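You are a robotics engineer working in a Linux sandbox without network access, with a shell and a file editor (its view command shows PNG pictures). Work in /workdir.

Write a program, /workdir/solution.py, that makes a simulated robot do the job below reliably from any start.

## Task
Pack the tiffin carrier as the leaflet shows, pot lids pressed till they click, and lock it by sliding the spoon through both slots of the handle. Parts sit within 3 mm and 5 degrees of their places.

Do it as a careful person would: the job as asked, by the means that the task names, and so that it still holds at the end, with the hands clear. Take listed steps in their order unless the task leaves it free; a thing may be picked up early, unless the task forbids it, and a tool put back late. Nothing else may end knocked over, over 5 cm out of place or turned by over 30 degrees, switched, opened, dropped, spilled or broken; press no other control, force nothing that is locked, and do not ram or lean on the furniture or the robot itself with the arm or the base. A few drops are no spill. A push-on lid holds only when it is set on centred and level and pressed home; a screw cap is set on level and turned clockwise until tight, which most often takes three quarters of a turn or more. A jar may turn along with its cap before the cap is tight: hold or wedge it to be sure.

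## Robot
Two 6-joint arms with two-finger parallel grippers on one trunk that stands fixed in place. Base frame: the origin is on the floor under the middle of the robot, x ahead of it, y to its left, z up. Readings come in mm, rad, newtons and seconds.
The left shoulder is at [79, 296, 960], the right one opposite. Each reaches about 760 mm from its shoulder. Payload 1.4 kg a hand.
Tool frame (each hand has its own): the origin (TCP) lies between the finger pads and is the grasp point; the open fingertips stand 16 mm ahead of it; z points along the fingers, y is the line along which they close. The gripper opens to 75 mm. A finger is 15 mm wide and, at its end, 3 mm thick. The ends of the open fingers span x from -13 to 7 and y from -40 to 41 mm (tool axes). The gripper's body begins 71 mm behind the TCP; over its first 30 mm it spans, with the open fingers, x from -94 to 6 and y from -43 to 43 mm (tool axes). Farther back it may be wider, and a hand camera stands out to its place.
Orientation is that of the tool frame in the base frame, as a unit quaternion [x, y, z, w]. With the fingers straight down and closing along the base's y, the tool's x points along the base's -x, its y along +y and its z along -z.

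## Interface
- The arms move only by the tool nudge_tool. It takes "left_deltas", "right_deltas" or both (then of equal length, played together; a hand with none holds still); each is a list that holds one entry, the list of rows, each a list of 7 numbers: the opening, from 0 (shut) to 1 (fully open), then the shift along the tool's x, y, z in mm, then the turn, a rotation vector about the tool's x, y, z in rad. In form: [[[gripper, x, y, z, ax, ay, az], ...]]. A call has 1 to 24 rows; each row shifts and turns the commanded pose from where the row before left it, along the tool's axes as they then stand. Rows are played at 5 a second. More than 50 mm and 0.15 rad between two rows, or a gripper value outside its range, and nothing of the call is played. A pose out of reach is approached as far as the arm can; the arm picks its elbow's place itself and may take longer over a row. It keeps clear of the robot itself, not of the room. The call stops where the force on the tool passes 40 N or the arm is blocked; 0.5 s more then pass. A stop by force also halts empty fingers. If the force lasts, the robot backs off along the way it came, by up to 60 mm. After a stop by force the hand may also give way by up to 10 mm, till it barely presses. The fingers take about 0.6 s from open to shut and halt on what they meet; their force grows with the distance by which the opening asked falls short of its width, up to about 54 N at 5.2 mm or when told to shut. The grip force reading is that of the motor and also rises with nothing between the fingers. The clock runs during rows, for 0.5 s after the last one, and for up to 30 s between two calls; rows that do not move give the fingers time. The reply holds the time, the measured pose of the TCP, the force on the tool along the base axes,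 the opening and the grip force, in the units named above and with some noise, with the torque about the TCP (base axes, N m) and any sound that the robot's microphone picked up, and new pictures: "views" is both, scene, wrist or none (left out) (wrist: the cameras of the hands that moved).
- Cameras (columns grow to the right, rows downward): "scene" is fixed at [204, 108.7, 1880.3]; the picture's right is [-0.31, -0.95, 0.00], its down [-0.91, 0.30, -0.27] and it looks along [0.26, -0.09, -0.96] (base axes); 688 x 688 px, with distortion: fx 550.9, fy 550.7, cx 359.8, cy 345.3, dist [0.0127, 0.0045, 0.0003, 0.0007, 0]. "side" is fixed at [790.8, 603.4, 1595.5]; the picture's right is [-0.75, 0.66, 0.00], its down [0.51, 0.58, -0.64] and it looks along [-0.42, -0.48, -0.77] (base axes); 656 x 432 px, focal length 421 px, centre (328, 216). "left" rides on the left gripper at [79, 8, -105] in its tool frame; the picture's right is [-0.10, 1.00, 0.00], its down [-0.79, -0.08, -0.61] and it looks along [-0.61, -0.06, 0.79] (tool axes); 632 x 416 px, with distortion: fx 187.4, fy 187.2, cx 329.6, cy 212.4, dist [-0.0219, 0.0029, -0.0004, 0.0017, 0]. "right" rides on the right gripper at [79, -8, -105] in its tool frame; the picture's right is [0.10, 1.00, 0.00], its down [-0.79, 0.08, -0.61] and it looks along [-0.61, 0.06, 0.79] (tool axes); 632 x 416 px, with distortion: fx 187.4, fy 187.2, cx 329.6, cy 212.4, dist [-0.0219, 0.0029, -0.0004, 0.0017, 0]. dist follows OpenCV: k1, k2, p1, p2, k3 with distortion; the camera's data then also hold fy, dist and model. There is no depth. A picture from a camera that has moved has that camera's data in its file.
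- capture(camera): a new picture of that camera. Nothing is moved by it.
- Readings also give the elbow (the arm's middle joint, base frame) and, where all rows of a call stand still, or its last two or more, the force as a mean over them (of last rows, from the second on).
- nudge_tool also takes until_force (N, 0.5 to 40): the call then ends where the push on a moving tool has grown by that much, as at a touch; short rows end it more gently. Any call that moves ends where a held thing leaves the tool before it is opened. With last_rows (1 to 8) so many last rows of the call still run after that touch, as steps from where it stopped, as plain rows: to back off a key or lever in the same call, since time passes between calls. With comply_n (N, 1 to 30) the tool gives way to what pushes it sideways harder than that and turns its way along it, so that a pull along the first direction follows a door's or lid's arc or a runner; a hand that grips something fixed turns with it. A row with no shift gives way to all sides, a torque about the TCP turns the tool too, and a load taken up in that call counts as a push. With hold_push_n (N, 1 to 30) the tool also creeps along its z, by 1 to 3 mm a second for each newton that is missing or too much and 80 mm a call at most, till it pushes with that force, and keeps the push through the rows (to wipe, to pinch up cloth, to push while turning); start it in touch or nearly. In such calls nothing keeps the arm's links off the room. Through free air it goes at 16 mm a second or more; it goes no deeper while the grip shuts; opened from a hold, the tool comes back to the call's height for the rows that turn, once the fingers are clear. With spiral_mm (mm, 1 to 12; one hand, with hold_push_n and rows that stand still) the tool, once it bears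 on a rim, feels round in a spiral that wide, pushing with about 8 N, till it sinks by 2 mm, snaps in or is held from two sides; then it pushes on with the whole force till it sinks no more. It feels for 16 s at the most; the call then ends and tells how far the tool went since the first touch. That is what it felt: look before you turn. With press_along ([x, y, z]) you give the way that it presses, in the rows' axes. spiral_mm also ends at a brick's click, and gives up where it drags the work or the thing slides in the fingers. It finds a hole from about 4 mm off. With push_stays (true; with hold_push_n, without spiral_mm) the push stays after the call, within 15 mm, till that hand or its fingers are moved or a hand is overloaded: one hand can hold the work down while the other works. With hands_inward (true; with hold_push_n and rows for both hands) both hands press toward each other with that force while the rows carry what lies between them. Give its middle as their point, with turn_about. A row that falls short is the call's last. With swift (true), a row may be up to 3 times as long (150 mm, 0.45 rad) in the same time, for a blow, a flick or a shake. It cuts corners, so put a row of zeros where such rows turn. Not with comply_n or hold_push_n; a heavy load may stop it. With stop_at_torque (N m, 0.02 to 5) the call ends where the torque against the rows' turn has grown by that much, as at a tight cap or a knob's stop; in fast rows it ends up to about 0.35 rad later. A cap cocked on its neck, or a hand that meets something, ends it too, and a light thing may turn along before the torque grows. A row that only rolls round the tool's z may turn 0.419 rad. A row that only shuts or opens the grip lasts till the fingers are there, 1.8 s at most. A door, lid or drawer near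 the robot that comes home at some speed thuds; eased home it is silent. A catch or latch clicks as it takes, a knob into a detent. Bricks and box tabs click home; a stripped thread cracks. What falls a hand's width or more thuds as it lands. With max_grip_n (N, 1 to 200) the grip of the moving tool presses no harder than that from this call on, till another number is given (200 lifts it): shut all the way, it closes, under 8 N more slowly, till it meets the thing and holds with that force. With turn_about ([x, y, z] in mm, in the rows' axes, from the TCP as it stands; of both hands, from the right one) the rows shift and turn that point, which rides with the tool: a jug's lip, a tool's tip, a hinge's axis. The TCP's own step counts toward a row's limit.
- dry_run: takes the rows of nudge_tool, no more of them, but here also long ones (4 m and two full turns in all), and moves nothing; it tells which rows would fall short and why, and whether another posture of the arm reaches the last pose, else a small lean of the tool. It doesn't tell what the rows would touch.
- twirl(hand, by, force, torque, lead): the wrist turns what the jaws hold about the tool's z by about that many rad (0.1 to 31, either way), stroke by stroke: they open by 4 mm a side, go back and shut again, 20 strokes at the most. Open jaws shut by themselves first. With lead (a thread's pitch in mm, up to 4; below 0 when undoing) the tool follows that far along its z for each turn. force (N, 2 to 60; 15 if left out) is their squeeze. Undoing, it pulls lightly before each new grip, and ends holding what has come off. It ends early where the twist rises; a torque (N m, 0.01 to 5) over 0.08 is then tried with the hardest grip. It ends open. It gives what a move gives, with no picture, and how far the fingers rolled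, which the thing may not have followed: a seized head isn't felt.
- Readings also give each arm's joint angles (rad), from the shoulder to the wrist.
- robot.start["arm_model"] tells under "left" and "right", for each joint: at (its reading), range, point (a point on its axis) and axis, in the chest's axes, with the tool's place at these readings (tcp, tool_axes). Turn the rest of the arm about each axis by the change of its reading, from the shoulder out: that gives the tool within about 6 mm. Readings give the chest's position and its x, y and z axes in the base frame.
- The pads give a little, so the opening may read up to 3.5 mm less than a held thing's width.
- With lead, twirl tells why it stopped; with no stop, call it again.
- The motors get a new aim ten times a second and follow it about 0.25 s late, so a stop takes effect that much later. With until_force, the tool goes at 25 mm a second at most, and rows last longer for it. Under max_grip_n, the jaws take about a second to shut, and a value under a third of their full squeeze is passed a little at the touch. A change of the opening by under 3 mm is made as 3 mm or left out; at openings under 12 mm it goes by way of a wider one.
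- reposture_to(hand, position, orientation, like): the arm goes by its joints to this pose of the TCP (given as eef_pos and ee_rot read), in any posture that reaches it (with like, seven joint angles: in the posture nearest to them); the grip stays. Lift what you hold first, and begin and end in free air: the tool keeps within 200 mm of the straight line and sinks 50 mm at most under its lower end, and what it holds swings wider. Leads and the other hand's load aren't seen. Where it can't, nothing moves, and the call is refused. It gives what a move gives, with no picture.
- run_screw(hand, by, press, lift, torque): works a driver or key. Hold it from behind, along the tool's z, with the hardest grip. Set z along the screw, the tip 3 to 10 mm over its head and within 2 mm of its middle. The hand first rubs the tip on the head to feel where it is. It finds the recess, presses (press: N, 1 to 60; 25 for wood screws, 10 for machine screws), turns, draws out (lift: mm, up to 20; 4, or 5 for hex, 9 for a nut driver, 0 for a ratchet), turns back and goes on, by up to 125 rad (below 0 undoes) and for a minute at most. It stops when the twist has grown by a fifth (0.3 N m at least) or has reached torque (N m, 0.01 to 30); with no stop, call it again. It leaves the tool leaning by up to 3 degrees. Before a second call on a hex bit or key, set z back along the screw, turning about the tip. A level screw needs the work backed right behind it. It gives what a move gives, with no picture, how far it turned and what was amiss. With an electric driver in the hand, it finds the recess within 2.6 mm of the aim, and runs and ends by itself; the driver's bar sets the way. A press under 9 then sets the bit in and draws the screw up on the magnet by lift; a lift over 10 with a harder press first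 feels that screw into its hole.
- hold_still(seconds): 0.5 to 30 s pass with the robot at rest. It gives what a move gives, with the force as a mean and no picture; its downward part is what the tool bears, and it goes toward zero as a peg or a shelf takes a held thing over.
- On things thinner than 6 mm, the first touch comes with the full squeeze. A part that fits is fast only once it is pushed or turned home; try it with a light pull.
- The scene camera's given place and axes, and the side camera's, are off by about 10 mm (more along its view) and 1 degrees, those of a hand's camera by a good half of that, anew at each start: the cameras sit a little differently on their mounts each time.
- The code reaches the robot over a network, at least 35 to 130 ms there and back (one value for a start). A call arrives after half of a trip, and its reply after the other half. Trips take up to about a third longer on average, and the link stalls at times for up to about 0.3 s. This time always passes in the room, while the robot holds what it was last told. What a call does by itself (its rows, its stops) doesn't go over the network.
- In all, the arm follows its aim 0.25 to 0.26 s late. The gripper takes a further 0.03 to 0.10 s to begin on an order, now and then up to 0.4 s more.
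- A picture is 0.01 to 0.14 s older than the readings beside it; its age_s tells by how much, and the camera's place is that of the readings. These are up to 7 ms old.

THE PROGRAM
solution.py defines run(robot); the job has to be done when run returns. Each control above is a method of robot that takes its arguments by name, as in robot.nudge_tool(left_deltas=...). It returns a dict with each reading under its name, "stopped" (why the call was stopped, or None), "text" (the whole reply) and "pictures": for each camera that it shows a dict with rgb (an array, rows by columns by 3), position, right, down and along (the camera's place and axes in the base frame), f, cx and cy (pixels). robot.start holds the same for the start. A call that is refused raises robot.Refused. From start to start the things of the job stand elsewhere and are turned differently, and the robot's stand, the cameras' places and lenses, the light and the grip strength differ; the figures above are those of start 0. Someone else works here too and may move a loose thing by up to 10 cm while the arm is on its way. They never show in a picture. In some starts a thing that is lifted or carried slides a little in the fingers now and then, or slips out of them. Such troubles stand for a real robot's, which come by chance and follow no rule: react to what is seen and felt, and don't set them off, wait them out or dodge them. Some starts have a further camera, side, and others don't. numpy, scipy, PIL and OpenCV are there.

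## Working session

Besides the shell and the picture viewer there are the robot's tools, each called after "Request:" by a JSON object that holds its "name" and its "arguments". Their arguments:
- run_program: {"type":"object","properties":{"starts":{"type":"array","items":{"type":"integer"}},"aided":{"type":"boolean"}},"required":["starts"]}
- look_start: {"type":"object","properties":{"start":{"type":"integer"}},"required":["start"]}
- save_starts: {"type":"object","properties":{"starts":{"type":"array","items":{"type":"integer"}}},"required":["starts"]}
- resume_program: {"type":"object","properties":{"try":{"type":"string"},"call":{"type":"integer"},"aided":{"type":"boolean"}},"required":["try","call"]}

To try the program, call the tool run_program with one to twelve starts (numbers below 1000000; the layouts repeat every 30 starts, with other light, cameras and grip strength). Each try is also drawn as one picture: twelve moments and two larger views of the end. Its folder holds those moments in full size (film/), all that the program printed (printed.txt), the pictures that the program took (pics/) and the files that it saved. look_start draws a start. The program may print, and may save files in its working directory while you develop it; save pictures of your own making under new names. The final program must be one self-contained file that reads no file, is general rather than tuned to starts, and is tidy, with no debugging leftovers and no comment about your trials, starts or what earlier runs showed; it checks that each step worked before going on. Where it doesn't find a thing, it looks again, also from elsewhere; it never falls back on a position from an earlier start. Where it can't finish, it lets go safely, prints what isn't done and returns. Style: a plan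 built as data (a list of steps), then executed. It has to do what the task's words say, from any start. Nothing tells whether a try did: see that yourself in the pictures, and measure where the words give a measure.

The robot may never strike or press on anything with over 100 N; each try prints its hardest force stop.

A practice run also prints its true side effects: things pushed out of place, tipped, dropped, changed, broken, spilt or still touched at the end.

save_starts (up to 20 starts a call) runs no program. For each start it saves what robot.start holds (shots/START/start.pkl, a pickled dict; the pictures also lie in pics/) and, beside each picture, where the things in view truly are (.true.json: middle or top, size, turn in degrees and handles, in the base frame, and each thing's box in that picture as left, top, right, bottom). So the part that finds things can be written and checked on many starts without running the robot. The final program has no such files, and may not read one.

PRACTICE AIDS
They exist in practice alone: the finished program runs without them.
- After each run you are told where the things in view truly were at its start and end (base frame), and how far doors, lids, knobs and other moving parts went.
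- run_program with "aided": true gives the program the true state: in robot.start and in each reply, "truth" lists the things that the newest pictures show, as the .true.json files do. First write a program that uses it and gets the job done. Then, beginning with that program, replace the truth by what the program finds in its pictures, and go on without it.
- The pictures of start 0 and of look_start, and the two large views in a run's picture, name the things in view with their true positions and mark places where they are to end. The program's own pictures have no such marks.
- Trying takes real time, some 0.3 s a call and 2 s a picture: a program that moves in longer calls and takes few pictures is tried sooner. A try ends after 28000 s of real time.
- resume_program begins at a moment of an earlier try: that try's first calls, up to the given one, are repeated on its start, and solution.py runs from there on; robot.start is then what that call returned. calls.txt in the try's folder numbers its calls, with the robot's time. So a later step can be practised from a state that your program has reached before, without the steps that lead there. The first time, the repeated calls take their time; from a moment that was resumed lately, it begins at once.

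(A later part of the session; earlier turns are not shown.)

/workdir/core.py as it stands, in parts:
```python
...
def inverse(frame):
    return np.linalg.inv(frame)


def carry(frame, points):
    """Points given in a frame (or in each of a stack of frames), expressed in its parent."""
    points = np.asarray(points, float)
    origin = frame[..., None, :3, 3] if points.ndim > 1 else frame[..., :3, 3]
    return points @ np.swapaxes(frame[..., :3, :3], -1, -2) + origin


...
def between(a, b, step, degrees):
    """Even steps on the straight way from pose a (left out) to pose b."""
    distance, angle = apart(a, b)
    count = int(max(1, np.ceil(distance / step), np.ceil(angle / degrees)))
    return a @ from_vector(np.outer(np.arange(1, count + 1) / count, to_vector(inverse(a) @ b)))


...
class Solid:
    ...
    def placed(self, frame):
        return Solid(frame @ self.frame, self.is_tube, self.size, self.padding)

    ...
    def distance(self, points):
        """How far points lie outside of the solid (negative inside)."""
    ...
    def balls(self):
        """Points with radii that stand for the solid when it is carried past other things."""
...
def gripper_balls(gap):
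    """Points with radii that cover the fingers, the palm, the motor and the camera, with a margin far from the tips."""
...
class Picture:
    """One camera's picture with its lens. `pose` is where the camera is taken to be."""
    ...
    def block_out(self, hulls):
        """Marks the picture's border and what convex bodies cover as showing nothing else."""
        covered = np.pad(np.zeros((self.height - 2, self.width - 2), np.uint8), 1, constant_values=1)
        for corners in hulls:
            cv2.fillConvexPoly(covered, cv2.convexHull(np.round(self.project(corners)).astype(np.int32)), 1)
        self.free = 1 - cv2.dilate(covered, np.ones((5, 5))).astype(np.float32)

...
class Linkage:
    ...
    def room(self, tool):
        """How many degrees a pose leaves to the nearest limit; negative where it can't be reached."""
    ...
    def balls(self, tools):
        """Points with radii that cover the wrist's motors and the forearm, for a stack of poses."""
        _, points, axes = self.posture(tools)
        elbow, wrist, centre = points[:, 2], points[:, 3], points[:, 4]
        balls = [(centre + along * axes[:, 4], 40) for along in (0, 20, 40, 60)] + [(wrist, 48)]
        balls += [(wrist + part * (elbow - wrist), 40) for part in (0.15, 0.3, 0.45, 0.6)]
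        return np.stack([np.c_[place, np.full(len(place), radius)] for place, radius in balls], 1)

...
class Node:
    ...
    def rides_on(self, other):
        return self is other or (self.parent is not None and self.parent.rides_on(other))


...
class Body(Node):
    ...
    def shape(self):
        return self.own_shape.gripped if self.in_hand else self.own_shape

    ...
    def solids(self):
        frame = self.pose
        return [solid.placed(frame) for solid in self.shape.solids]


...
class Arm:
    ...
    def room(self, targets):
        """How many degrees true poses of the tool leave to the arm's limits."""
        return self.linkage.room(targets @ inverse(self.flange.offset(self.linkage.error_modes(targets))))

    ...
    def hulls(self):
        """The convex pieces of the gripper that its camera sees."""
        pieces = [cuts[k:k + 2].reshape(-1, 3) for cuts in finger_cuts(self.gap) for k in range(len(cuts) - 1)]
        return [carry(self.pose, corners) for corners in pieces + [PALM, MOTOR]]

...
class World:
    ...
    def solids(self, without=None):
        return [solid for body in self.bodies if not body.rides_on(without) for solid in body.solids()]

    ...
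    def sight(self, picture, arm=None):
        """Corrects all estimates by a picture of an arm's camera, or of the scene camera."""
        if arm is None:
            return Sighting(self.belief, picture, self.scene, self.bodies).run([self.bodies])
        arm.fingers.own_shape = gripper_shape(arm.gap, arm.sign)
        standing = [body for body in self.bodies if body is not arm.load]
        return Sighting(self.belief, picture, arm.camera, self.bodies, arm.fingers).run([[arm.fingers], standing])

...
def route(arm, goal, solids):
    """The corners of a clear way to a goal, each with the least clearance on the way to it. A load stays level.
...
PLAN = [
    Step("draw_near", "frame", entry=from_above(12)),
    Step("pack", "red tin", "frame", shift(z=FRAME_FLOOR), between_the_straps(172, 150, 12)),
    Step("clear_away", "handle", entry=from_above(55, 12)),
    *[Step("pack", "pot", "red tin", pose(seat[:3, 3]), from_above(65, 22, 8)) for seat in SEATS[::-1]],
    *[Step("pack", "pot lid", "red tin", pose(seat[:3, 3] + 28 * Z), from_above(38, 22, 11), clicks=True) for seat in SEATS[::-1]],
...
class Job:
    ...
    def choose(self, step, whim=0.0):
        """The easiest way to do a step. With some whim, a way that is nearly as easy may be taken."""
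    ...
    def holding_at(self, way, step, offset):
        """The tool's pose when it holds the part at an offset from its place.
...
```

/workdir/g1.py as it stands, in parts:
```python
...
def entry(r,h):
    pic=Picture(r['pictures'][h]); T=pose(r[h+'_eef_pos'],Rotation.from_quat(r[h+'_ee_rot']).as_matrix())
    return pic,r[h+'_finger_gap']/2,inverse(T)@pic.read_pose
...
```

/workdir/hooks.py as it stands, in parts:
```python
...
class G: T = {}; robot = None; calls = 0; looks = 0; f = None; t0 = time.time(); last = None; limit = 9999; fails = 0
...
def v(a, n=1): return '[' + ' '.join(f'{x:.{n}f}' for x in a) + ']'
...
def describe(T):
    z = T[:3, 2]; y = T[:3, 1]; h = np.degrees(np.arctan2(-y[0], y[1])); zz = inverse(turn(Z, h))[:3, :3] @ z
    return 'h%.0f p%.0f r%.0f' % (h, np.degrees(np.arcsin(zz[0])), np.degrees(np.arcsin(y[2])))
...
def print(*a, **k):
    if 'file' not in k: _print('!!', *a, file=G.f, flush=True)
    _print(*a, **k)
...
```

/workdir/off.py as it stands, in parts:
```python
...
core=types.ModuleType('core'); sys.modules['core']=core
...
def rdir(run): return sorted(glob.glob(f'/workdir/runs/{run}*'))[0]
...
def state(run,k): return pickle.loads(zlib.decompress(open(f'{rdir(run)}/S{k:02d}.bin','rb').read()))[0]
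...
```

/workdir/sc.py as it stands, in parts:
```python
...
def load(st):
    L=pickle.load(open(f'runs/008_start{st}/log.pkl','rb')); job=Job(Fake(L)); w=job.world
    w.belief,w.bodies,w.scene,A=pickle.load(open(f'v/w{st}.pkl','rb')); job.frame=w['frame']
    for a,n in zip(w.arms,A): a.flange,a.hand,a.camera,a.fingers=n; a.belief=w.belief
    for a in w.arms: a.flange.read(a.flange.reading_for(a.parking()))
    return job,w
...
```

```bash
cd /workdir; ls runs/029_start63 | grep -v "^[LPS][0-9]"; grep -h "^END" runs/029*/log.txt; cat lg.py; cat runs/029_start63/printed.txt | head
```

```text
calls.txt
film
film.png
log.txt
pics
printed.txt
solution.py
END 662 2416 150 {'nud': [511, 1983.3999999999992], 'cap': [151, 234.50000000000006]} 866.0 1798315213.4148474
END 433 2014 171 {'nud': [326, 1615.6000000000004], 'cap': [107, 178.90000000000006]} 740.0 1798314728.1311088
END 772 2722 183 {'nud': [644, 2305.399999999999], 'cap': [128, 200.1000000000001]} None 1798315592.780731
END 600 2245 164 {'nud': [453, 1817.6999999999975], 'cap': [147, 230.80000000000013]} 846.2 1798315107.7188873
END 563 2145 159 {'nud': [421, 1718.4999999999989], 'cap': [142, 232.90000000000023]} 809.4 1798314933.0768251
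END 583 2228 163 {'nud': [440, 1801.6999999999991], 'cap': [143, 214.9999999999999]} 804.4 1798314944.0885808
END 597 2297 171 {'nud': [454, 1839.8999999999992], 'cap': [143, 238.10000000000016]} 874.9 1798315098.2296484
END 558 2357 181 {'nud': [417, 1904.8], 'cap': [141, 236.10000000000008]} 852.4 1798315064.4799914
END 606 2485 162 {'nud': [456, 2019.2999999999988], 'cap': [150, 251.60000000000014]} 947.8 1798315286.6426935
END 564 2129 142 {'nud': [425, 1738.2], 'cap': [139, 212.00000000000003]} 751.7 1798314845.1603947
# lg.py run step_from step_to [filter]: compact log view
import sys,re
run,a,b=sys.argv[1],int(sys.argv[2]),int(sys.argv[3]); lo,hi=(int(x) for x in sys.argv[4].split('-')) if len(sys.argv)>4 else (0,9999)
on=False; c=0; name=''
for l in open(f'runs/{run}/log.txt'):
    l=l.rstrip()
    m=re.match(r'STEP (\d+) (.*) call',l)
    if m: on=a<=int(m.group(1))<=b; name=m.group(2); l=l.split(' real')[0]
    if not on: continue
    m=re.match(r'\s+c(\d+) ',l)
    if m:
        c=int(m.group(1)); l=re.sub(r' t[\d.]+ r[\d.]+','',l); l=re.sub(r"\{'max_grip_n.*",'',l); l=re.sub(r"\{'the (\w+) (\w+) leant on something, up to (\d+) N': ''",r'LEANT \2 \3',l); l=re.sub(r'/\d+','',l)
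    if not lo<=c<=hi and not l.startswith(('STEP','!!',' WAY')): continue
    if l.startswith('   creep') and 'SHORT' not in l: continue
    if l.startswith('  LOOK'):
        p=l.split(' | '); l=re.sub(r' hand\[([^ ]+ [^ ]+ [^ ]+) [^\]]*\]',r' h[\1]',p[0]); 
        for q in p[1:]:
            d=[float(x) for x in q[q.index('d[')+2:-1].split()]
            if q.startswith(name) and (max(map(abs,d))>0.05) or max(map(abs,d))>0.9: l+=' | '+re.sub(r' c-?[\d.]+','',q)
    print(l.strip().replace('-0.0','0').replace('0.0','0'))
handle: the left arm was stopped: stopped in row 4 (left hand): the held thing left the tool; the commanded pose is now the measured one
DONE call 600
```

```bash
cd /workdir; for s in 63 82 73 78 89 55 65 68; do echo == $s; grep "TRUE" runs/029_start$s/log.txt | grep "laddoo\|roll" | sed 's/yaw.*est/est/; s/ [-0-9.]* [-0-9.]* [-0-9.]*\] goal/] goal/'; done
```

```text
== 63
  TRUE orange laddoo [0.5 35.9 -6.0] est [0.2 0.8 -0.0] goal [0.0 35.0 3.4]
  TRUE orange laddoo [0.4 -35.7 -7.0] est [0.6 -1.1 0.0] goal [0.0 -35.0 3.4]
  TRUE white laddoo [42.5 -12.4 -5.0] est [-0.3 -0.1 -0.0] goal [35.0 0.0 3.4]
  TRUE white laddoo [-35.7 -0.4 -7.0] est [0.2 -0.2 0.0] goal [-35.0 0.0 3.4]
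  TRUE roll [32.0 -1.4 37.0] est [-2.1 0.4 0.0] goal [34.0 0.0 3.4]
  TRUE roll [-0.4 -3.1 37.0] est [-1.8 0.5 0.0] goal [0.0 0.0 3.4]
  TRUE roll [-31.4 -1.6 36.0] est [2.8 0.3 -0.0] goal [-34.0 0.0 3.4]
== 82
  TRUE orange laddoo [8.3 42.2 -5.0] est [-0.2 -0.4 0.0] goal [0.0 35.0 3.4]
  TRUE orange laddoo [-0.4 -36.0 -6.0] est [-0.9 -0.9 -0.0] goal [0.0 -35.0 3.4]
  TRUE white laddoo [35.0 0.6 -6.0] est [-0.1 0.6 -0.0] goal [35.0 0.0 3.4]
  TRUE white laddoo [-35.0 0.4 -6.0] est [0.5 0.4 -0.0] goal [-35.0 0.0 3.4]
  TRUE roll [33.0 0.6 36.0] est [-0.7 0.3 -0.0] goal [34.0 0.0 3.4]
  TRUE roll [-2.0 1.0 36.0] est [-5.8 0.3 0.0] goal [0.0 0.0 3.4]
  TRUE roll [-33.0 0.4 36.0] est [0.4 -1.0 -0.1] goal [-34.0 0.0 3.4]
== 73
  TRUE orange laddoo [-0.4 34.2 -5.0] est [0.4 0.4 -0.0] goal [0.0 35.0 3.4]
  TRUE orange laddoo [-0.2 -35.4 -7.0] est [0.5 -0.8 0.0] goal [0.0 -35.0 3.4]
  TRUE white laddoo [34.8 -1.5 -6.0] est [-0.4 -0.9 0.0] goal [35.0 0.0 3.4]
  TRUE white laddoo [-34.2 -0.4 -6.0] est [0.5 -0.3 0.0] goal [-35.0 0.0 3.4]
  TRUE roll [35.4 -0.2 36.0] est [0.7 -0.3 -0.0] goal [34.0 0.0 3.4]
  TRUE roll [-0.0 0.0 36.0] est [-1.0 0.3 0.0] goal [0.0 0.0 3.4]
  TRUE roll [-34.2 -0.4 36.0] est [0.3 -1.1 -0.1] goal [-34.0 0.0 3.4]
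== 78
  TRUE orange laddoo [0.8 34.0 -7.0] est [0.4 -0.5 -0.0] goal [0.0 35.0 3.4]
  TRUE orange laddoo [-0.4 -34.9 -5.0] est [0.3 0.5 0.0] goal [0.0 -35.0 3.4]
  TRUE white laddoo [34.0 -0.8 -6.0] est [-0.4 0.5 -0.0] goal [35.0 0.0 3.4]
  TRUE white laddoo [-34.5 -0.5 -6.0] est [0.7 0.2 0.0] goal [-35.0 0.0 3.4]
  TRUE roll [31.4 0.3 36.0] est [-2.5 0.7 0.0] goal [34.0 0.0 3.4]
  TRUE roll [31.4 0.3 36.0] est [0.4 -0.6 0.0] goal [0.0 0.0 3.4]
  TRUE roll [0.4 -0.9 36.0] est [0.9 -0.4 -0.0] goal [-34.0 0.0 3.4]
== 89
  TRUE orange laddoo [-0.7 35.2 -6.0] est [0.2 0.9 0.0] goal [0.0 35.0 3.4]
  TRUE orange laddoo [-0.2 -35.4 -6.0] est [0.2 -0.8 -0.0] goal [0.0 -35.0 3.4]
  TRUE white laddoo [36.1 1.0 -6.0] est [0.8 0.1 0.0] goal [35.0 0.0 3.4]
  TRUE white laddoo [-35.4 0.2 -7.0] est [0.3 0.1 0.0] goal [-35.0 0.0 3.4]
  TRUE roll [33.9 1.4 36.0] est [-0.6 -1.0 -0.0] goal [34.0 0.0 3.4]
  TRUE roll [0.4 2.2 36.0] est [-1.5 -0.5 -0.0] goal [0.0 0.0 3.4]
  TRUE roll [-33.8 1.8 36.0] est [-0.3 0.2 -0.0] goal [-34.0 0.0 3.4]
== 55
  TRUE orange laddoo [-1.2 33.7 -6.0] est [-0.1 -1.0 -0.0] goal [0.0 35.0 3.4]
  TRUE orange laddoo [-1.5 -35.4 -7.0] est [-0.5 -0.4 -0.0] goal [0.0 -35.0 3.4]
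  TRUE white laddoo [34.2 -0.7 -6.0] est [-0.5 -1.0 -0.0] goal [35.0 0.0 3.4]
  TRUE white laddoo [-35.4 1.5 -7.0] est [0.0 1.0 0.0] goal [-35.0 0.0 3.4]
  TRUE roll [33.9 1.4 36.0] est [-1.2 0.2 0.0] goal [34.0 0.0 3.4]
  TRUE roll [-0.6 1.9 36.0] est [0.9 0.4 0.0] goal [0.0 0.0 3.4]
  TRUE roll [-32.3 0.1 36.0] est [1.5 -0.7 -0.0] goal [-34.0 0.0 3.4]
== 65
  TRUE orange laddoo [-0.4 34.2 -7.0] est [0.3 -0.1 0.0] goal [0.0 35.0 3.4]
  TRUE orange laddoo [-1.5 -34.8 -5.0] est [-0.6 0.0 0.0] goal [0.0 -35.0 3.4]
  TRUE white laddoo [33.2 0.2 -6.0] est [-0.7 1.1 -0.0] goal [35.0 0.0 3.4]
  TRUE white laddoo [-37.1 -0.6 -7.0] est [-1.7 0.1 -0.0] goal [-35.0 0.0 3.4]
  TRUE roll [33.7 -0.6 36.0] est [-1.1 0.4 0.0] goal [34.0 0.0 3.4]
  TRUE roll [1.4 -1.8 36.0] est [0.7 0.7 0.0] goal [0.0 0.0 3.4]
  TRUE roll [-32.2 -2.2 36.0] est [1.8 -0.9 -0.0] goal [-34.0 0.0 3.4]
== 68
  TRUE orange laddoo [0.0 35.0 -7.0] est [0.1 0.7 0.0] goal [0.0 35.0 3.4]
  TRUE orange laddoo [-2.0 -34.0 -5.0] est [-0.8 1.3 -0.0] goal [0.0 -35.0 3.4]
  TRUE white laddoo [34.9 0.8 -6.0] est [-0.6 0.5 0.0] goal [35.0 0.0 3.4]
  TRUE white laddoo [-35.8 -0.4 -6.0] est [-0.2 0.2 0.0] goal [-35.0 0.0 3.4]
  TRUE roll [34.4 -0.1 36.0] est [-0.9 -0.1 0.0] goal [34.0 0.0 3.4]
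  TRUE roll [0.0 0.0 36.0] est [-1.2 1.1 0.0] goal [0.0 0.0 3.4]
  TRUE roll [-31.7 1.6 36.0] est [6.6 0.4 0.0] goal [-34.0 0.0 3.4]
```

```bash
cd /workdir; python3 lg.py 029_start60 11 11 | cut -c1-260 | head -60
```

```text
STEP 11 divider call 286
WAY divider right cost 11.3 drop 0 from [536.4 -89.4 758.7] pick h45 p50 r0 put h29 p50 r-1 grip [20.  20.  35.6]
c287 l22 [142.4 503.6 1010.2] lag [0.6 1.1 1.0] 0.1 F [-0 -1 -2] g16.2
c288 r15 [558.5 -70.2 850.9] lag [-0.8 0 0.1] 0.6 F [-3 -1 0] g48.7
c289 r1 [558.8 -69.4 851.7] lag [-1.1 -0.8 -0.7] 0.2 F [-2 -1 -0] g22.7
LOOK 77 c290 r h[-0.7 -0.6 -1.1] fg0.67  | divider 499 s0.38 d[-1.5 1.2 0 0.1 0.1 -0.1]
c291 r1 [556.2 -68.2 850.3] lag [-0.7 -0.4 -0.1] 0.4 F [-2 -1 1] g22.7
LOOK 78 c292 r h[-0.1 -0.3 -0.1] fg0.67  | divider 501 s0.47 d[1.2 -1.3 0 0 0 0.1]
c293 r2 [556.2 -68.0 824.0] lag [-0.2 -1.3 -1.6] 0.3 F [2 1 -1] g22.7
c294 r3 [555.4 -69.2 794.5] lag [0.8 -1.4 -1.4] 0.5 F [-1 -0 1] g22.7
c295 r1 [557.3 -69.8 793.6] lag [-0.2 -1.0 -0.7] 0.4 F [-5 -1 0] g22.7
c296 r2 [557.0 -69.9 793.5] lag [0.1 -0.9 -0.6] 0.3 F [1 1 1] g1.7
c297 r4 [555.1 -70.2 845.7] lag [1.8 -0.7 1.8] 0.3 F [4 2 -1] g1.7 T[547 -90 828 y0 t0]
LOOK 79 c298 r h[0.6 0.9 0.3] fg0.64  | divider 278 s0.53 d[0 0 -0.1 0.1 0.3 -0.2]
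c299 r16 [500.3 92.7 1014.0] lag [6.6 1.6 5.2] 2.0 F [-6 -5 -3] g1.4 T[529 103 946 y-58 t90]
c300 r4 [500.3 93.1 962.6] lag [6.3 1.4 6.4] 2.2 F [2 2 0] g1.4 T[529 102 893 y-58 t89]
c301 r4 [515.3 101.5 935.2] lag [-4.0 -4.4 -12.9] 2.5 F [-1 -2 6] g1.4 T[529 101 869 y-42 t71]
c302 r2 [514.8 102.1 933.0] lag [-10.5 -9.2 -23.1] 5.5 F [-4 -3 9] g1.4 T[530 101 869 y-41 t71]
c303 r3 [515.9 102.3 937.1] lag [2.8 0.3 -1.1] 0.6 F [-2 -0 3] g1.4 T[530 102 870 y-41 t70]
creep -> [-10.6 -6.8 -19.4] [0.1 4.6 -0.8] SHORT
!! divider: something is in the way of the right hand
c304 r8 [408.3 102.7 936.7] lag [1.4 0.1 3.4] 0.8 F [-1 -2 -1] g1.4 T[423 99 868 y-42 t71]
c305 r13 [557.6 -64.9 854.0] lag [1.1 -4.2 -2.2] 1.2 F [-4 0 4] g1.4 T[547 -85 803 y-5 t33]
c306 r1 [561.0 -62.2 848.7] lag [-1.9 -5.6 -6.4] 1.6 F [1 1 3] g1.4 T[548 -84 801 y-4 t29]
c307 r1 [561.0 -60.5 849.7] lag [1.4 -3.6 -0.4] 0.7 F [-0 0 1] g1.4 T[548 -83 801 y-4 t29]
creep -> [-4.7 -8.8 -56.0] [0.5 3.0 -0.8] SHORT
c308 r1 [560.6 -61.4 848.7] lag [1.8 -2.7 0.6] 0.6 F [1 0 -0] g12.3
c309 r3 [561.2 -61.3 876.9] lag [1.0 -2.4 2.5] 0.4 F [0 0 -0] g12.3
c310 r15 [142.8 -505.4 1009.0] lag [0 -1.2 2.0] 0.2 F [-1 0 0] g12.3
locate ['divider'] 1
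LOOK 80 c311 scene  | divider 224 s0.62 d[-1.0 -0.7 0 0 0 -1.1]
c312 r12 [331.6 -175.8 1010.8] lag [1.5 -0.7 0.2] 0.2 F [-3 -1 -1] g12.3
LOOK 81 c313 r h[0 0.4 0.1] fg0.60
c314 r12 [141.8 -505.1 1008.7] lag [0.6 -0.5 1.5] 0.4 F [-1 2 -1] g12.3
WAY divider right cost 12.9 drop 0 from [535.  -81.7 759. ] pick h44 p50 r-0 put h29 p50 r-1 grip [20.  20.  35.6]
c315 r15 [555.2 -61.1 851.4] lag [1.2 -1.7 -0.6] 0.5 F [-3 -1 0] g12.3
c316 r1 [555.5 -61.3 851.4] lag [1.0 -1.5 -0.6] 0.3 F [-2 -1 -0] g22.4
LOOK 82 c317 r h[-0.3 0.6 0] fg0.68  | divider 498 s0.47 d[-0.3 -1.5 0 0.1 0.1 -0.4]
LOOK 83 c317 r h[0 0.1 -0.1] fg0.68  | frame 893 s0.13 d[0.5 -1.2 0.1 0 0 0] | divider 498 s0.48 d[0 0.1 0 0 0 0.1]
!! divider: the frame has been moved
c318 r15 [141.6 -503.2 1007.7] lag [0.6 -2.3 1.6] 0.3 F [-0 1 -1] g22.4
locate [] 1
LOOK 84 c319 scene  | frame 343 s09 d[3.3 11.7 0.1 -0.1 0.1 0] | divider 219 s0.59 d[0.1 0.2 -0.1 0 0 0]
c320 l12 [329.4 168.0 1010.2] lag [0.6 0.7 0.7] 0.4 F [2 -1 0] g16.2
LOOK 85 c321 l h[-0.1 0.3 -0.3] fg0.58  | frame 157 s0.13 d[1.1 -4.7 0.1 0 0 0]
c322 l12 [142.1 503.4 1009.6] lag [0.4 1.4 0.4] 0.3 F [-1 -2 -2] g16.2
locate [] 2
LOOK 86 c322 scene  | frame 354 s03 d[14.5 14.1 -0.1 -0.3 0.1 0] | divider 224 s0.59 d[0 0.1 0 0 0 0]
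c323 l12 [433.7 129.3 1009.3] lag [0.4 -0.1 0.7] 0.4 F [-4 2 -3] g16.2
LOOK 87 c324 l h[0.2 0 -0.6] fg0.56  | frame 572 s08 d[8.7 -3.1 0.1 0 0 0] | divider 194 s0.31 d[0 0.1 0 0 0 0]
c325 l12 [142.3 503.2 1007.9] lag [-0.2 1.7 1.4] 0.4 F [-0 -2 -2] g16.2
locate [] 3
LOOK 88 c325 scene  | frame 332 s0.14 d[32.1 107.1 0 -0.1 -0.1 1.7]
c326 l11 [449.5 212.6 1009.5] lag [0.6 -0.2 0.8] 0.3 F [1 -0 1] g16.2
LOOK 89 c327 l h[0.5 -0.5 0] fg0.58  | divider 212 s0.38 d[0 0.1 0 0 0 0]
c328 l11 [142.0 503.7 1008.0] lag [-0.2 1.6 2.2] 0.3 F [0 -1 -1] g16.2
locate [] 4
LOOK 90 c328 scene  | frame 336 s0.10 d[-0.4 -0.1 0 0 0 -1.9]
c329 l11 [497.9 200.6 1009.7] lag [-0.9 0.7 0.9] 0.6 F [-4 1 -2] g16.2
LOOK 91 c330 l h[0.1 -0.3 -0.5] fg0.60  | frame 649 s0.12 d[0.6 -0.1 -0.1 0 -0.3 -1.5] | divider 265 s0.37 d[0 0.1 -0.1 0 0 0]
```

```bash
cd /workdir; cat ov2.py | head -30; python3 lg.py 029_start60 11 11 | cut -c1-220 | tail -n +61 | head -50
```

```text
# ov2.py scale cols run:look[:body[:half]] ... crops around a body (default whole picture), with and without dots
from off import *
s=float(sys.argv[1]); ims=[]
for a in sys.argv[3:]:
    a=a.split(':'); w,arm,p,_=look(a[0],int(a[1])); box=None
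    if len(a)>2:
        B=[b for b in w.bodies if b.name==a[2].replace('_',' ')]; b=min(B,key=lambda b:np.linalg.norm(b.pose[:3,3]-(arm.pose[:3,3] if arm else 0)))
        h=int(a[3]) if len(a)>3 else 60; c=p.project(carry(b.pose,b.shape.outline(np.array([0,0,900.]))[0])).mean(0); x=int(np.clip(c[0],h,p.width-h)); y=int(np.clip(c[1],h,p.height-h)); box=(x-h,y-h,x+h,y+h)
    for d in ([False,True] if os.environ.get('RAW') else [True]): ims.append(overlay(w,arm,p,s,box,d,':'.join(a[:2])))
save(grid(ims,int(sys.argv[2])))
c331 l11 [140.6 504.2 1008.3] lag [0.6 1.0 1.5] 0.2 F [0 -1 -1] g16.2
locate [] 5
LOOK 92 c331 scene  | frame 331 s0.13 d[0 0.1 0 0 0 1.9]
c332 l11 [400.7 221.0 1008.9] lag [0.7 2.1 1.7] 0.4 F [-2 2 -2] g16.2
LOOK 93 c333 l h[-0.1 -0.2 -0.2] fg0.61
c334 l11 [141.9 504.7 1008.1] lag [0.1 0.9 2.3] 0.3 F [-1 -1 -1] g16.2
WAY divider left cost 10.5 drop 0 from [534.9 -82.4 758.6] pick h-46 p50 r-0 put h-63 p51 r0 grip [21.4 21.4 35.6]
c335 l21 [556.8 -103.2 852.0] lag [-0.6 -0.2 -0.7] 0.5 F [-4 3 0] g16.2
c336 l1 [556.8 -103.1 852.2] lag [-0.6 -0.3 -0.9] 0.2 F [-2 1 0] g22.4
LOOK 94 c337 l h[-0.4 -0.9 -0.1] fg0.40  | divider 500 s0.49 d[-1.0 0.4 0 -0.1 -0.1 0.3]
c338 l2 [556.8 -102.9 825.1] lag [-0.5 -0.1 -1.2] 0.3 F [0 -0 1] g22.4
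c339 l3 [555.8 -103.0 793.3] lag [0.3 -0.1 0.2] 0.1 F [-2 1 1] g22.4
c340 l2 [556.6 -103.5 793.4] lag [-0.5 0.4 0.1] 0.1 F [-2 2 -0] g1.7
c341 l4 [556.1 -103.7 844.3] lag [0.6 0.2 4.0] 0.3 F [-1 0 -2] g1.7 T[548 -82 827 y-1 t1]
LOOK 95 c342 l h[0.9 -0.1 0.5] fg0.46  | divider 290 s0.51 d[0 0 0 -0.2 -0.3 -0.2]
c343 l12 [470.6 155.5 955.2] lag [7.9 2.5 5.6] 2.7 F [-2 -0 -2] g1.7 T[466 180 938 y-16 t2]
c344 l3 [502.4 154.8 942.1] lag [11.3 2.8 4.4] 3.3 F [-7 -0 -1] g1.7 T[497 178 925 y-16 t3]
c345 l4 [543.3 156.4 927.9] lag [14.5 3.0 6.2] 4.5 F [-8 -1 -1] g1.7 T[538 180 911 y-17 t2]
c346 l4 [589.6 156.4 918.3] lag [11.1 4.2 4.3] 3.3 F [-9 -0 0] g1.7 T[585 181 902 y-17 t3]
c347 l1 [588.8 155.7 918.3] lag [4.8 1.8 3.8] 1.6 F [2 -0 1] g1.7 T[585 181 900 y-17 t2]
LOOK 96 c348 l h[-0.2 -0.2 -0.1] fg0.57  | divider 289 s0.52 d[0 -0.1 0 -0.1 0.2 0.1]
LOOK 97 c348 l h[0 0 0] fg0.58  | frame 674 s0.11 d[1.1 1.8 0.2 0 0 0]
LOOK 98 c348 l h[0 0 0] fg0.57  | frame 601 s07 d[1.5 2.7 -0.3 -0.1 0 0]
LOOK 99 c348 l h[0 0 0] fg0.58  | frame 686 s06 d[2.2 2.6 -0.1 0.1 0 0]
!! divider: the frame is not where it was
c349 l6 [544.6 202.4 947.9] lag [1.2 1.0 2.6] 0.5 F [4 1 -1] g1.7 T[534 222 930 y1 t3]
c350 l1 [543.2 202.2 948.3] lag [0.5 0.9 1.5] 0.4 F [-2 0 -1] g1.7 T[532 222 931 y2 t3]
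c351 l16 [557.1 -103.3 848.5] lag [0.4 0.8 2.1] 0.2 F [-5 3 -1] g1.7 T[550 -82 832 y-1 t1]
c352 l1 [556.8 -103.0 835.5] lag [0.8 0.5 1.4] 0.2 F [-2 2 0] g1.7 T[549 -82 819 y-1 t1]
c353 l2 [557.1 -103.6 822.3] lag [0.5 0.7 0.3] 0.1 F [3 -2 0] g1.7 T[550 -82 806 y-1 t1]
c354 l2 [557.0 -102.9 807.2] lag [0.2 0.1 0.9] 0.3 F [3 -3 -1] g1.7 T[549 -82 790 y-1 t1]
c355 l1 [556.1 -103.2 794.1] lag [0.7 0 0.4] 0.3 F [2 -2 1] g1.7 T[549 -82 778 y-1 t1]
c356 l1 [557.1 -104.0 795.3] lag [-0.3 0.7 -0.8] 0.2 F [-2 2 1] g12.6
c357 l3 [557.7 -104.3 822.1] lag [-0.1 0.3 3.7] 0.5 F [-0 1 -1] g12.6
c358 l21 [142.6 501.6 1010.2] lag [-0.8 2.9 1.6] 0.1 F [-1 -1 -2] g12.6
locate ['divider'] 1
LOOK 100 c359 scene  | frame 368 s0.23 d[47.0 65.3 -0.1 0 -0.1 12.1] | divider 224 s0.63 d[-0.9 -0.4 0 0 0 -1.1]
c360 l10 [357.4 267.7 1010.8] lag [0.5 1.6 0.4] 0.1 F [-2 0 -2] g12.6
LOOK 101 c361 l h[-0.1 -0.6 -0.2] fg0.61  | divider 172 s0.40 d[0 0.1 0 0 0 0]
c362 l10 [140.8 505.1 1008.7] lag [0.5 0.9 1.4] 0.3 F [-0 1 -0] g12.6
locate [] 2
LOOK 102 c362 scene  | divider 224 s0.63 d[0 0 0 0 0 -0.1]
c363 l11 [527.5 249.6 1010.5] lag [0.4 1.2 -0.1] 0.2 F [4 -0 2] g12.6
LOOK 103 c364 l h[-0.2 -0.1 -0.1] fg0.55  | divider 361 s0.49 d[0.1 0.1 0 0 0 0]
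c365 l11 [142.2 503.4 1008.8] lag [-0.2 1.9 0.8] 0.5 F [0 -2 -1] g12.6
locate [] 3
LOOK 104 c365 scene  | frame 329 s0.12 d[47.3 5.5 0.1 -0.2 -0.2 -2.5]
c366 l10 [458.4 262.4 1009.0] lag [-0.1 0.3 0.8] 0.2 F [-2 0 -2] g12.6
LOOK 105 c367 l h[-0.4 0 -0.2] fg0.58  | divider 242 s0.44 d[0 0.1 0 0 0 0]
c368 l10 [142.4 504.1 1009.5] lag [-0.7 0.8 0.2] 0.3 F [-1 -2 -1] g12.6
```

View /workdir/runs/029_start60/film.png

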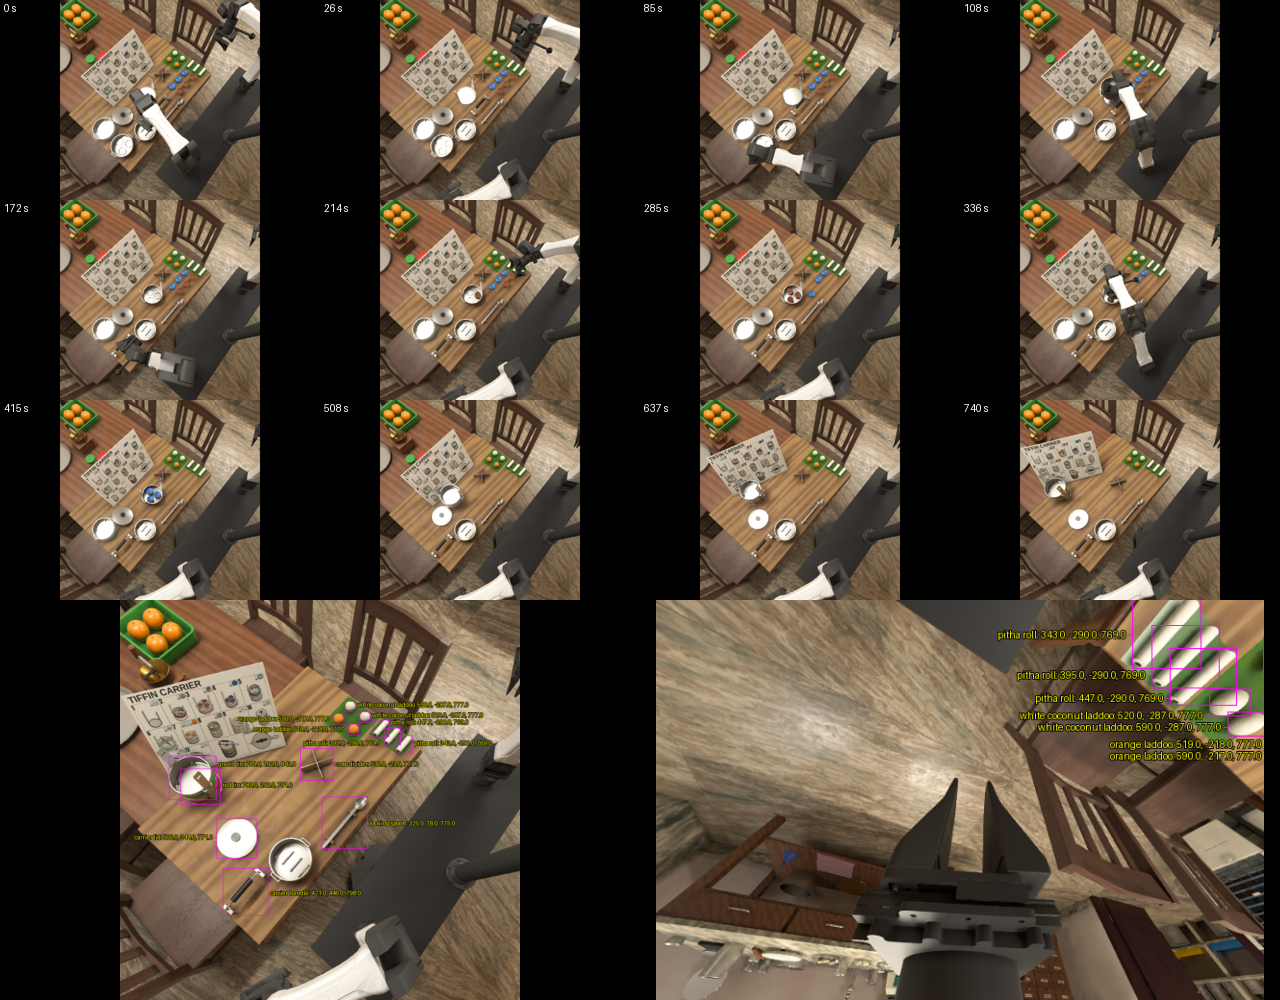

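```bash
cd /workdir; cat off.py; sed -n 295,305p runs/029_start60/calls.txt | cut -c1-400; grep -n "FRAME" runs/029_start60/log.txt | head -12 | cut -c1-150
```

```text
# offline access to the dumps: from off import *
import sys,types,glob,io
core=types.ModuleType('core'); sys.modules['core']=core
exec(open('/workdir/core.py').read()+open('/workdir/hooks.py').read().replace("\nwrap(","\n0 and wrap("),core.__dict__)
from core import *
def grid(ims,cols):
    h=max(i.shape[0] for i in ims);w=max(i.shape[1] for i in ims); M=np.zeros((h*-(-len(ims)//cols),w*cols,3),np.uint8)
    for k,i in enumerate(ims): M[k//cols*h:k//cols*h+i.shape[0],k%cols*w:k%cols*w+i.shape[1]]=i
    return M
def save(im,n='v/m0.png'): cv2.imwrite(n,im[...,::-1])
def rdir(run): return sorted(glob.glob(f'/workdir/runs/{run}*'))[0]
def look(run,n,after=True):
    "world, arm, picture (with rgb), truth of look n"
    d=rdir(run); z,data,truth=pickle.load(open(f'{d}/L{n:03d}.pkl','rb')); w,arm=pickle.loads(zlib.decompress(z))
    p=Picture(data); p.rgb=np.asarray(data['rgb'])[...,:3]; p.pose=(arm.camera if arm else w.scene).pose; p.block_out(arm.hulls() if arm else [])
    if after:
        C,B,A=pickle.load(open(f'{d}/P{n:03d}.pkl','rb'))
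        if arm: arm.hand.local=inverse(arm.flange.pose)@A[0]; arm.camera.local=inverse(A[0])@C; arm.fingers.own_shape=gripper_shape(arm.gap,arm.sign)
        p.pose=C
        for b,(_,T,b.seen,b.support) in zip(w.bodies,B): b.parent=None; b.local=T
    return w,arm,p,truth
def overlay(w,arm,p,s=2,box=None,dots=True,label=''):
    x0,y0,x1,y1=box or (0,0,p.width,p.height)
    im=cv2.resize(np.ascontiguousarray(p.rgb[y0:y1,x0:x1]),None,fx=s,fy=s,interpolation=cv2.INTER_CUBIC)
    if dots:
        class C: pose=p.pose
        S=Sighting(w.belief,p,C,w.bodies,arm and arm.fingers); S.pick_edges()
        for b,(P,_) in S.edges.items():
            for u in (p.project(carry(b.pose,P))-[x0,y0]+.5)*s-.5: cv2.circle(im,(int(u[0]*16),int(u[1]*16)),10 if s<3 else 14,(0,255,0),-1,cv2.LINE_AA,4)
    if arm: im=np.ascontiguousarray(im[::-1,::-1])
    cv2.putText(im,str(label),(3,14),0,.5,(255,255,0)); return im
def state(run,k): return pickle.loads(zlib.decompress(open(f'{rdir(run)}/S{k:02d}.bin','rb').read()))[0]
def ortho(p,T,O,U,V,ru,rv,s=4,label=''):
    u,vv=np.meshgrid(np.arange(ru[0],ru[1],1/s),np.arange(rv[1],rv[0],-1/s))
    P=carry(T,(np.array(O,float)+u[...,None]*U+vv[...,None]*V).reshape(-1,3)).reshape(u.shape+(3,))
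    im=cv2.remap(p.rgb,p.project(P).astype(np.float32),None,cv2.INTER_CUBIC); st=10
    for a in range(-(-ru[0]//st)*st,ru[1],st):
        x=int(round((a-ru[0])*s))
        if a%20==0 or s>4: cv2.putText(im,str(a),(x+2,10),0,.33,(0,255,255))
        for b in range(-(-rv[0]//st)*st,rv[1],st):
            y=int(round((rv[1]-b)*s)); im[max(y-1,0):y+1,max(x-1,0):x+1]=(0,255,0)
    for b in range(-(-rv[0]//st)*st,rv[1],st): cv2.putText(im,str(b),(0,int((rv[1]-b)*s)-2),0,.33,(0,255,255))
    cv2.putText(im,str(label),(25,25),0,.4,(255,255,0)); return im
def square(b): return min(b.pose@HALF_TURNS,key=lambda f:abs(yaw_of(f)))
295 482.5 s nudge_tool
296 483.7 s nudge_tool
297 485.1 s nudge_tool
298 485.2 s capture
299 489.8 s nudge_tool
300 491.2 s nudge_tool
301 492.7 s nudge_tool
302 493.7 s nudge_tool
303 494.9 s nudge_tool
304 497.4 s nudge_tool
305 500.7 s nudge_tool
41:  FRAME [488.8 77.9 759.1 0.0 -0.0 -17.6]
89:  FRAME [480.8 80.3 759.0 -0.1 0.1 -17.0] | red tin [1.5 0.5 4.3 0.1 -0.3 -0.0] T[494 79 791 y-107 t0]
119:  FRAME [480.9 80.1 758.9 -0.1 0.4 -16.8] | red tin [1.4 0.6 4.4 0.1 -0.6 -0.2] T[494 79 791 y-107 t0]
156:  FRAME [483.4 80.1 758.3 0.1 0.1 -16.6] | red tin [-1.1 0.6 4.5 0.2 -0.5 -0.3] T[494 79 791 y-107 t0] | pot [-18.0 -29.2 8.0 -0.1 -0.6 79.9] T[47
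196:  FRAME [482.8 80.2 758.5 -0.0 0.1 -16.8] | pot [-17.9 -29.1 8.7 0.1 -0.2 80.0] T[470 56 784 y13 t0] | pot [-18.0 30.9 8.1 0.4 0.3 69.7] T[487 113
232:  FRAME [482.7 79.4 758.5 -0.1 0.1 -16.8] | pot [-17.9 30.9 8.4 0.2 -0.6 69.8] T[487 113 784 y-97 t0] | pot [32.2 1.0 8.2 0.4 -0.5 -0.1] T[526 70 
283:  FRAME [483.2 79.5 758.6 -0.1 0.1 -16.8] | pot [32.4 1.0 8.0 0.8 -0.8 -0.0] T[526 70 784 y-47 t0] | pot lid [-18.9 -29.5 34.7 -0.0 0.0 79.7] 
324:  FRAME [482.2 81.4 758.6 -0.0 0.1 -16.1] | pot lid [-18.4 -28.9 34.2 1.0 0.1 79.6]  | pot lid [-17.6 29.7 33.9 0.4 -0.5 69.7] 
364:  FRAME [482.0 80.7 758.7 -0.1 0.1 -16.3] | pot lid [-17.7 29.0 34.2 -0.2 -1.2 69.8]  | pot lid [32.3 0.3 34.3 0.5 -0.2 9.3] 
393:  FRAME [482.0 80.7 758.7 -0.1 0.1 -16.3] | pot lid [-17.7 29.1 34.2 -0.2 -1.2 69.8]  | pot lid [32.3 0.3 34.3 0.5 -0.2 9.3] 
426:  FRAME [482.3 80.5 758.7 -0.1 -0.1 -16.2] | pot lid [32.0 0.4 34.3 0.6 0.0 9.2]  | green tin [-0.1 -0.3 55.6 -1.6 0.6 179.9] T[494 80 842 y-106 t
593:  FRAME [686.8 232.1 757.7 -0.8 -0.1 -15.0] | pot lid [32.2 0.4 34.3 0.6 -0.0 9.3]  | green tin [-0.0 0.6 55.2 -1.8 0.5 179.9] T[703 241 842 y-159
```

```bash
cd /workdir; export OMP_NUM_THREADS=1; cat > rt.py <<'EOF'
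# rt.py run step look : state of the job at a step, with the world as it was after a look
from off import *
G.f=sys.stdout; print=core._print
def at(run,n):
    d=rdir(run); z,data,truth=pickle.load(open(f'{d}/L{n:03d}.pkl','rb')); w,arm=pickle.loads(zlib.decompress(z)); p=Picture(data); p.pose=(arm.camera if arm else w.scene).pose; p.block_out(arm.hulls() if arm else [])
    core.DUMP=0; w.sight(p,arm); return w,arm
def why(w,arm,T,gap,without=None,load=None):
    own=gripper_balls(gap); 
    if load is not None: own=np.r_[own,load]
    P=np.r_[carry(T,own[:,:3]),arm.linkage.balls(T[None])[0,:,:3]]; r=np.r_[own[:,3],arm.linkage.balls(T[None])[0,:,3]]; out=[((P[:,2]-r-759).min(),'table',carry(inverse(T),P[(P[:,2]-r).argmin()]))]
    for b in w.bodies:
        if not b.rides_on(without):
            d=np.min([s.distance(P) for s in b.solids()],0)-r; out.append((d.min(),b.name,carry(inverse(T),P[d.argmin()])))
    return ' | '.join(f'{n} {d:.1f} {v(p,0)}' for d,n,p in sorted(out,key=lambda o:o[0])[:2])
def loadballs(arm): return arm.load and np.concatenate([s.placed(arm.load.local).balls() for s in arm.load.shape.solids])
EOF
cat > t1.py <<'EOF'
from rt import *
job=state('029_start60',11); step=PLAN[11]; way=job.choose(step)
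w,arm=at('029_start60',79); job.world=w; job.frame=w['frame']; way.arm=arm; way.part=arm.load
goal=job.holding_at(way,step,step.entry[0]); R=route(arm,goal,w.solids(arm.load)); a=arm.pose
print(v(a[:3,3]),describe(a))
for c,m in R:
    print('corner',v(c[:3,3]),describe(c),m)
    for T in between(a,c,32,32/5.6): print('    ',v(T[:3,3],0),describe(T),'room %.0f'%arm.room(T[None])[0],why(w,arm,T,arm.gap,arm.load,loadballs(arm)))
    a=c
EOF
python3 t1.py; cat src/s4*.py
```

```text
[554.4 -69.7 845.0] h45 p50 r-0
corner [346.6 10.5 1017.7] h29 p51 r-1 16.77594757080078
     [531 -61 864] h43 p50 r-0 room 59 green tin 38.9 [23 60 -16] | frame 40.8 [-91 43 -64]
     [508 -52 883] h41 p50 r-0 room 63 frame 28.7 [-91 43 -64] | green tin 34.6 [37 60 -4]
     [485 -43 903] h39 p50 r-1 room 67 green tin 32.0 [44 60 2] | frame 34.5 [-56 35 -75]
     [462 -34 922] h38 p50 r-1 room 71 frame 26.2 [-21 1 24] | green tin 29.5 [7 1 47]
     [439 -25 941] h36 p50 r-1 room 69 frame 17.8 [-21 1 24] | green tin 42.0 [7 1 47]
     [416 -16 960] h34 p50 r-1 room 61 frame 16.8 [-14 1 30] | green tin 59.3 [7 1 47]
     [393 -7 979] h32 p50 r-1 room 55 frame 30.5 [7 -1 47] | green tin 79.6 [7 1 47]
     [370 2 998] h31 p50 r-1 room 53 frame 51.9 [7 -1 47] | green tin 101.9 [7 1 47]
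     [347 10 1018] h29 p51 r-1 room 55 frame 78.3 [7 -1 47] | green tin 125.7 [7 1 47]
corner [505.3 95.5 1017.7] h29 p51 r-1 13.654692649841309
     [373 25 1018] h29 p51 r-1 room 60 frame 57.3 [7 -1 47] | green tin 116.0 [7 1 47]
     [400 39 1018] h29 p51 r-1 room 60 frame 44.7 [7 -1 47] | green tin 113.4 [13 1 39]
     [426 53 1018] h29 p51 r-1 room 49 frame 36.3 [45 -40 2] | green tin 113.2 [32 1 16]
     [452 67 1018] h29 p51 r-1 room 37 frame 14.7 [45 -40 2] | green tin 112.9 [45 -30 2]
     [479 81 1018] h29 p51 r-1 room 25 frame 17.3 [46 -60 0] | green tin 112.6 [46 60 -0]
     [505 96 1018] h29 p51 r-1 room 13 frame 42.0 [46 -50 0] | green tin 112.4 [45 -60 2]
corner [505.3 95.5 917.7] h29 p51 r-1 1.408842921257019
     [505 96 993] h29 p51 r-1 room 19 frame 36.6 [46 -60 0] | green tin 87.4 [45 -60 2]
     [505 96 968] h29 p51 r-1 room 24 frame 33.3 [5 -43 -64] | green tin 62.4 [45 -60 2]
     [505 96 943] h29 p51 r-1 room 29 frame 15.1 [5 -43 -75] | green tin 37.5 [45 -60 2]
     [505 96 918] h29 p51 r-1 room 33 frame 1.4 [5 -43 -85] | green tin 12.7 [84 -1 -45]
# ---------------------------------------------------------------- the arms' kinematics

class Linkage:
    """Closed-form kinematics of an arm: a turning base, three links in one plane and a two-axis wrist."""

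    PLATE_EDGE = 112, -66
    STIFFNESS = 1000 * np.array([300, 400, 380, 17, 17, 17])

    def __init__(self, model, chest):
        joints = np.linalg.norm(model["axis"], axis=1) > 0.5
        points, axes = np.array(model["point"])[joints] + chest, unit(np.array(model["axis"])[joints])
        tool = pose(np.array(model["tcp"]) + chest, Rotation.from_matrix(np.array(model["tool_axes"]).T).as_matrix())
        centre = points[5] + axes[5] * ((points[4] - points[5]) @ axes[5])
        self.wrist = carry(inverse(tool), centre)
        self.base = np.r_[points[0, :2], points[1, 2]]
        self.lengths = np.linalg.norm(np.diff([self.base, *points[1:4], centre], axis=0), axis=1)
        angles, _, own_axes = self.posture(tool)
        signs = np.sign(dot(axes, own_axes))
        travel = (np.array(model["range"]) - np.array(model["at"])[:, None])[joints]
        self.limits = np.sort(angles[:, None] + signs[:, None] * travel, axis=1)

    def posture(self, tool):
        """Angles, points and axes of the six joints for a pose of the tool, or for a stack of poses."""
        offset, upper, fore, last = self.lengths
        centre, x, z = carry(tool, self.wrist), tool[..., :3, 0], tool[..., :3, 2]
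        out = unit((centre - self.base) * [1, 1, 0])
        side = np.cross(Z, out)
        link = unit(z - side * dot(z, side)[..., None])
        bend_axis = np.cross(link, side)
        shoulder, wrist = self.base + offset * out, centre - last * link
        reach, rise = dot(wrist - shoulder, out), (wrist - shoulder)[..., 2]
        span = np.hypot(reach, rise)
        first = np.arctan2(rise, reach) + np.arccos(np.clip((upper ** 2 + span ** 2 - fore ** 2) / (2 * upper * span), -1, 1))
        second = np.arctan2(rise - upper * np.sin(first), reach - upper * np.cos(first))
        third = np.arctan2(dot(link, out), -link[..., 2]) - np.pi / 2
        elbow = shoulder + upper * (np.cos(first)[..., None] * out + np.sin(first)[..., None] * Z)
        angles = [np.arctan2(out[..., 1], out[..., 0]), -first, first - second, second - third,
                  np.arcsin(np.clip(dot(z, side), -1, 1)), np.arctan2(dot(np.cross(x, bend_axis), z), -dot(x, bend_axis))]
        return (np.stack(angles, -1), np.stack([self.base + 0 * out, shoulder, elbow, wrist, centre, centre], -2),
                np.stack([Z + 0 * out, side, side, side, bend_axis, z], -2))

    def room(self, tool):
        """How many degrees a pose leaves to the nearest limit; negative where it can't be reached."""
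        angles, points, _ = self.posture(tool)
        spare = np.degrees(np.minimum(angles - self.limits[:, 0], self.limits[:, 1] - angles))
        span = np.linalg.norm(points[..., 3, :] - points[..., 1, :], axis=-1)
        stretch = (self.lengths[1] + self.lengths[2] - span - 4) / 2
        fold = (np.linalg.norm((points[..., 3, :] - self.base)[..., :2], axis=-1) - 130) / 2
        return np.min([spare[..., [0, 1, 3, 5]].min(-1), spare[..., 4] - 12, stretch, fold, self.off_mount(tool) / 2], axis=0)

    def off_mount(self, tool):
        """How far the gripper stays from the plate that carries the arms, and from the arm's own shoulder."""
        places = carry(tool, EXTREMITIES[:, :3]) - self.base
        beyond = places[..., ::2] - self.PLATE_EDGE
        plate = np.linalg.norm(np.maximum(beyond, 0), axis=-1) + np.minimum(beyond.max(-1), 0)
        return (np.minimum(plate, np.linalg.norm(places[..., :2], axis=-1) - 62) - EXTREMITIES[:, 3]).min(-1)

    def balls(self, tools):
        """Points with radii that cover the wrist's motors and the forearm, for a stack of poses."""
        _, points, axes = self.posture(tools)
        elbow, wrist, centre = points[:, 2], points[:, 3], points[:, 4]
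        balls = [(centre + along * axes[:, 4], 40) for along in (0, 20, 40, 60)] + [(wrist, 48)]
        balls += [(wrist + part * (elbow - wrist), 40) for part in (0.15, 0.3, 0.45, 0.6)]
        return np.stack([np.c_[place, np.full(len(place), radius)] for place, radius in balls], 1)

    def exerting(self, tool, force):
        """The command under which the soft joints make the tool, held fast at its pose, exert a force."""
        _, points, axes = self.posture(tool)
        bends = axes * (dot(axes, np.cross(tool[:3, 3] - points, force)) / self.STIFFNESS)[:, None]
        for point, bend in zip(points[::-1], bends[::-1]):
            tool = pose(point) @ from_vector(np.r_[0, 0, 0, bend]) @ pose(-point) @ tool
        return tool

    # How far the arm may differ from its readings: base shift and tilt, joint zeros, sag, link lengths.
    ERROR_SIZES = np.r_[20, 20, 8, 0.003, 0.003, 0.025, 0.015, 0.02, 0.04, 0.03, 0.03, 0.012, 0.012, 0.04, 0.04, 2, 2]

    def error_modes(self, tool):
        """What each kind of error does to the wrist's centre, as small motions in the tool's axes."""
        _, points, axes = self.posture(tool)
        weight = carry(tool, self.wrist + 60 * Z)[..., None, :]
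        sags = axes * dot(axes, np.cross(weight - points, -Z))[..., None] / 300
        none, links = 0 * axes, unit(np.diff(points[..., 1:4, :], axis=-2))
        turns = np.concatenate([none[..., :3, :], none[..., :2, :] + [X, Y], axes, sags[..., 1:5, :], 0 * links], -2)
        shifts = np.cross(turns, points[..., 5:, :] - points[..., [0] * 5 + [0, 1, 2, 3, 4, 5, 1, 2, 3, 4, 0, 0], :])
        shifts[..., :3, :], shifts[..., -2:, :] = np.eye(3), links
        return np.swapaxes(np.concatenate([shifts @ tool[..., :3, :3], turns @ tool[..., :3, :3]], -1), -1, -2)
```

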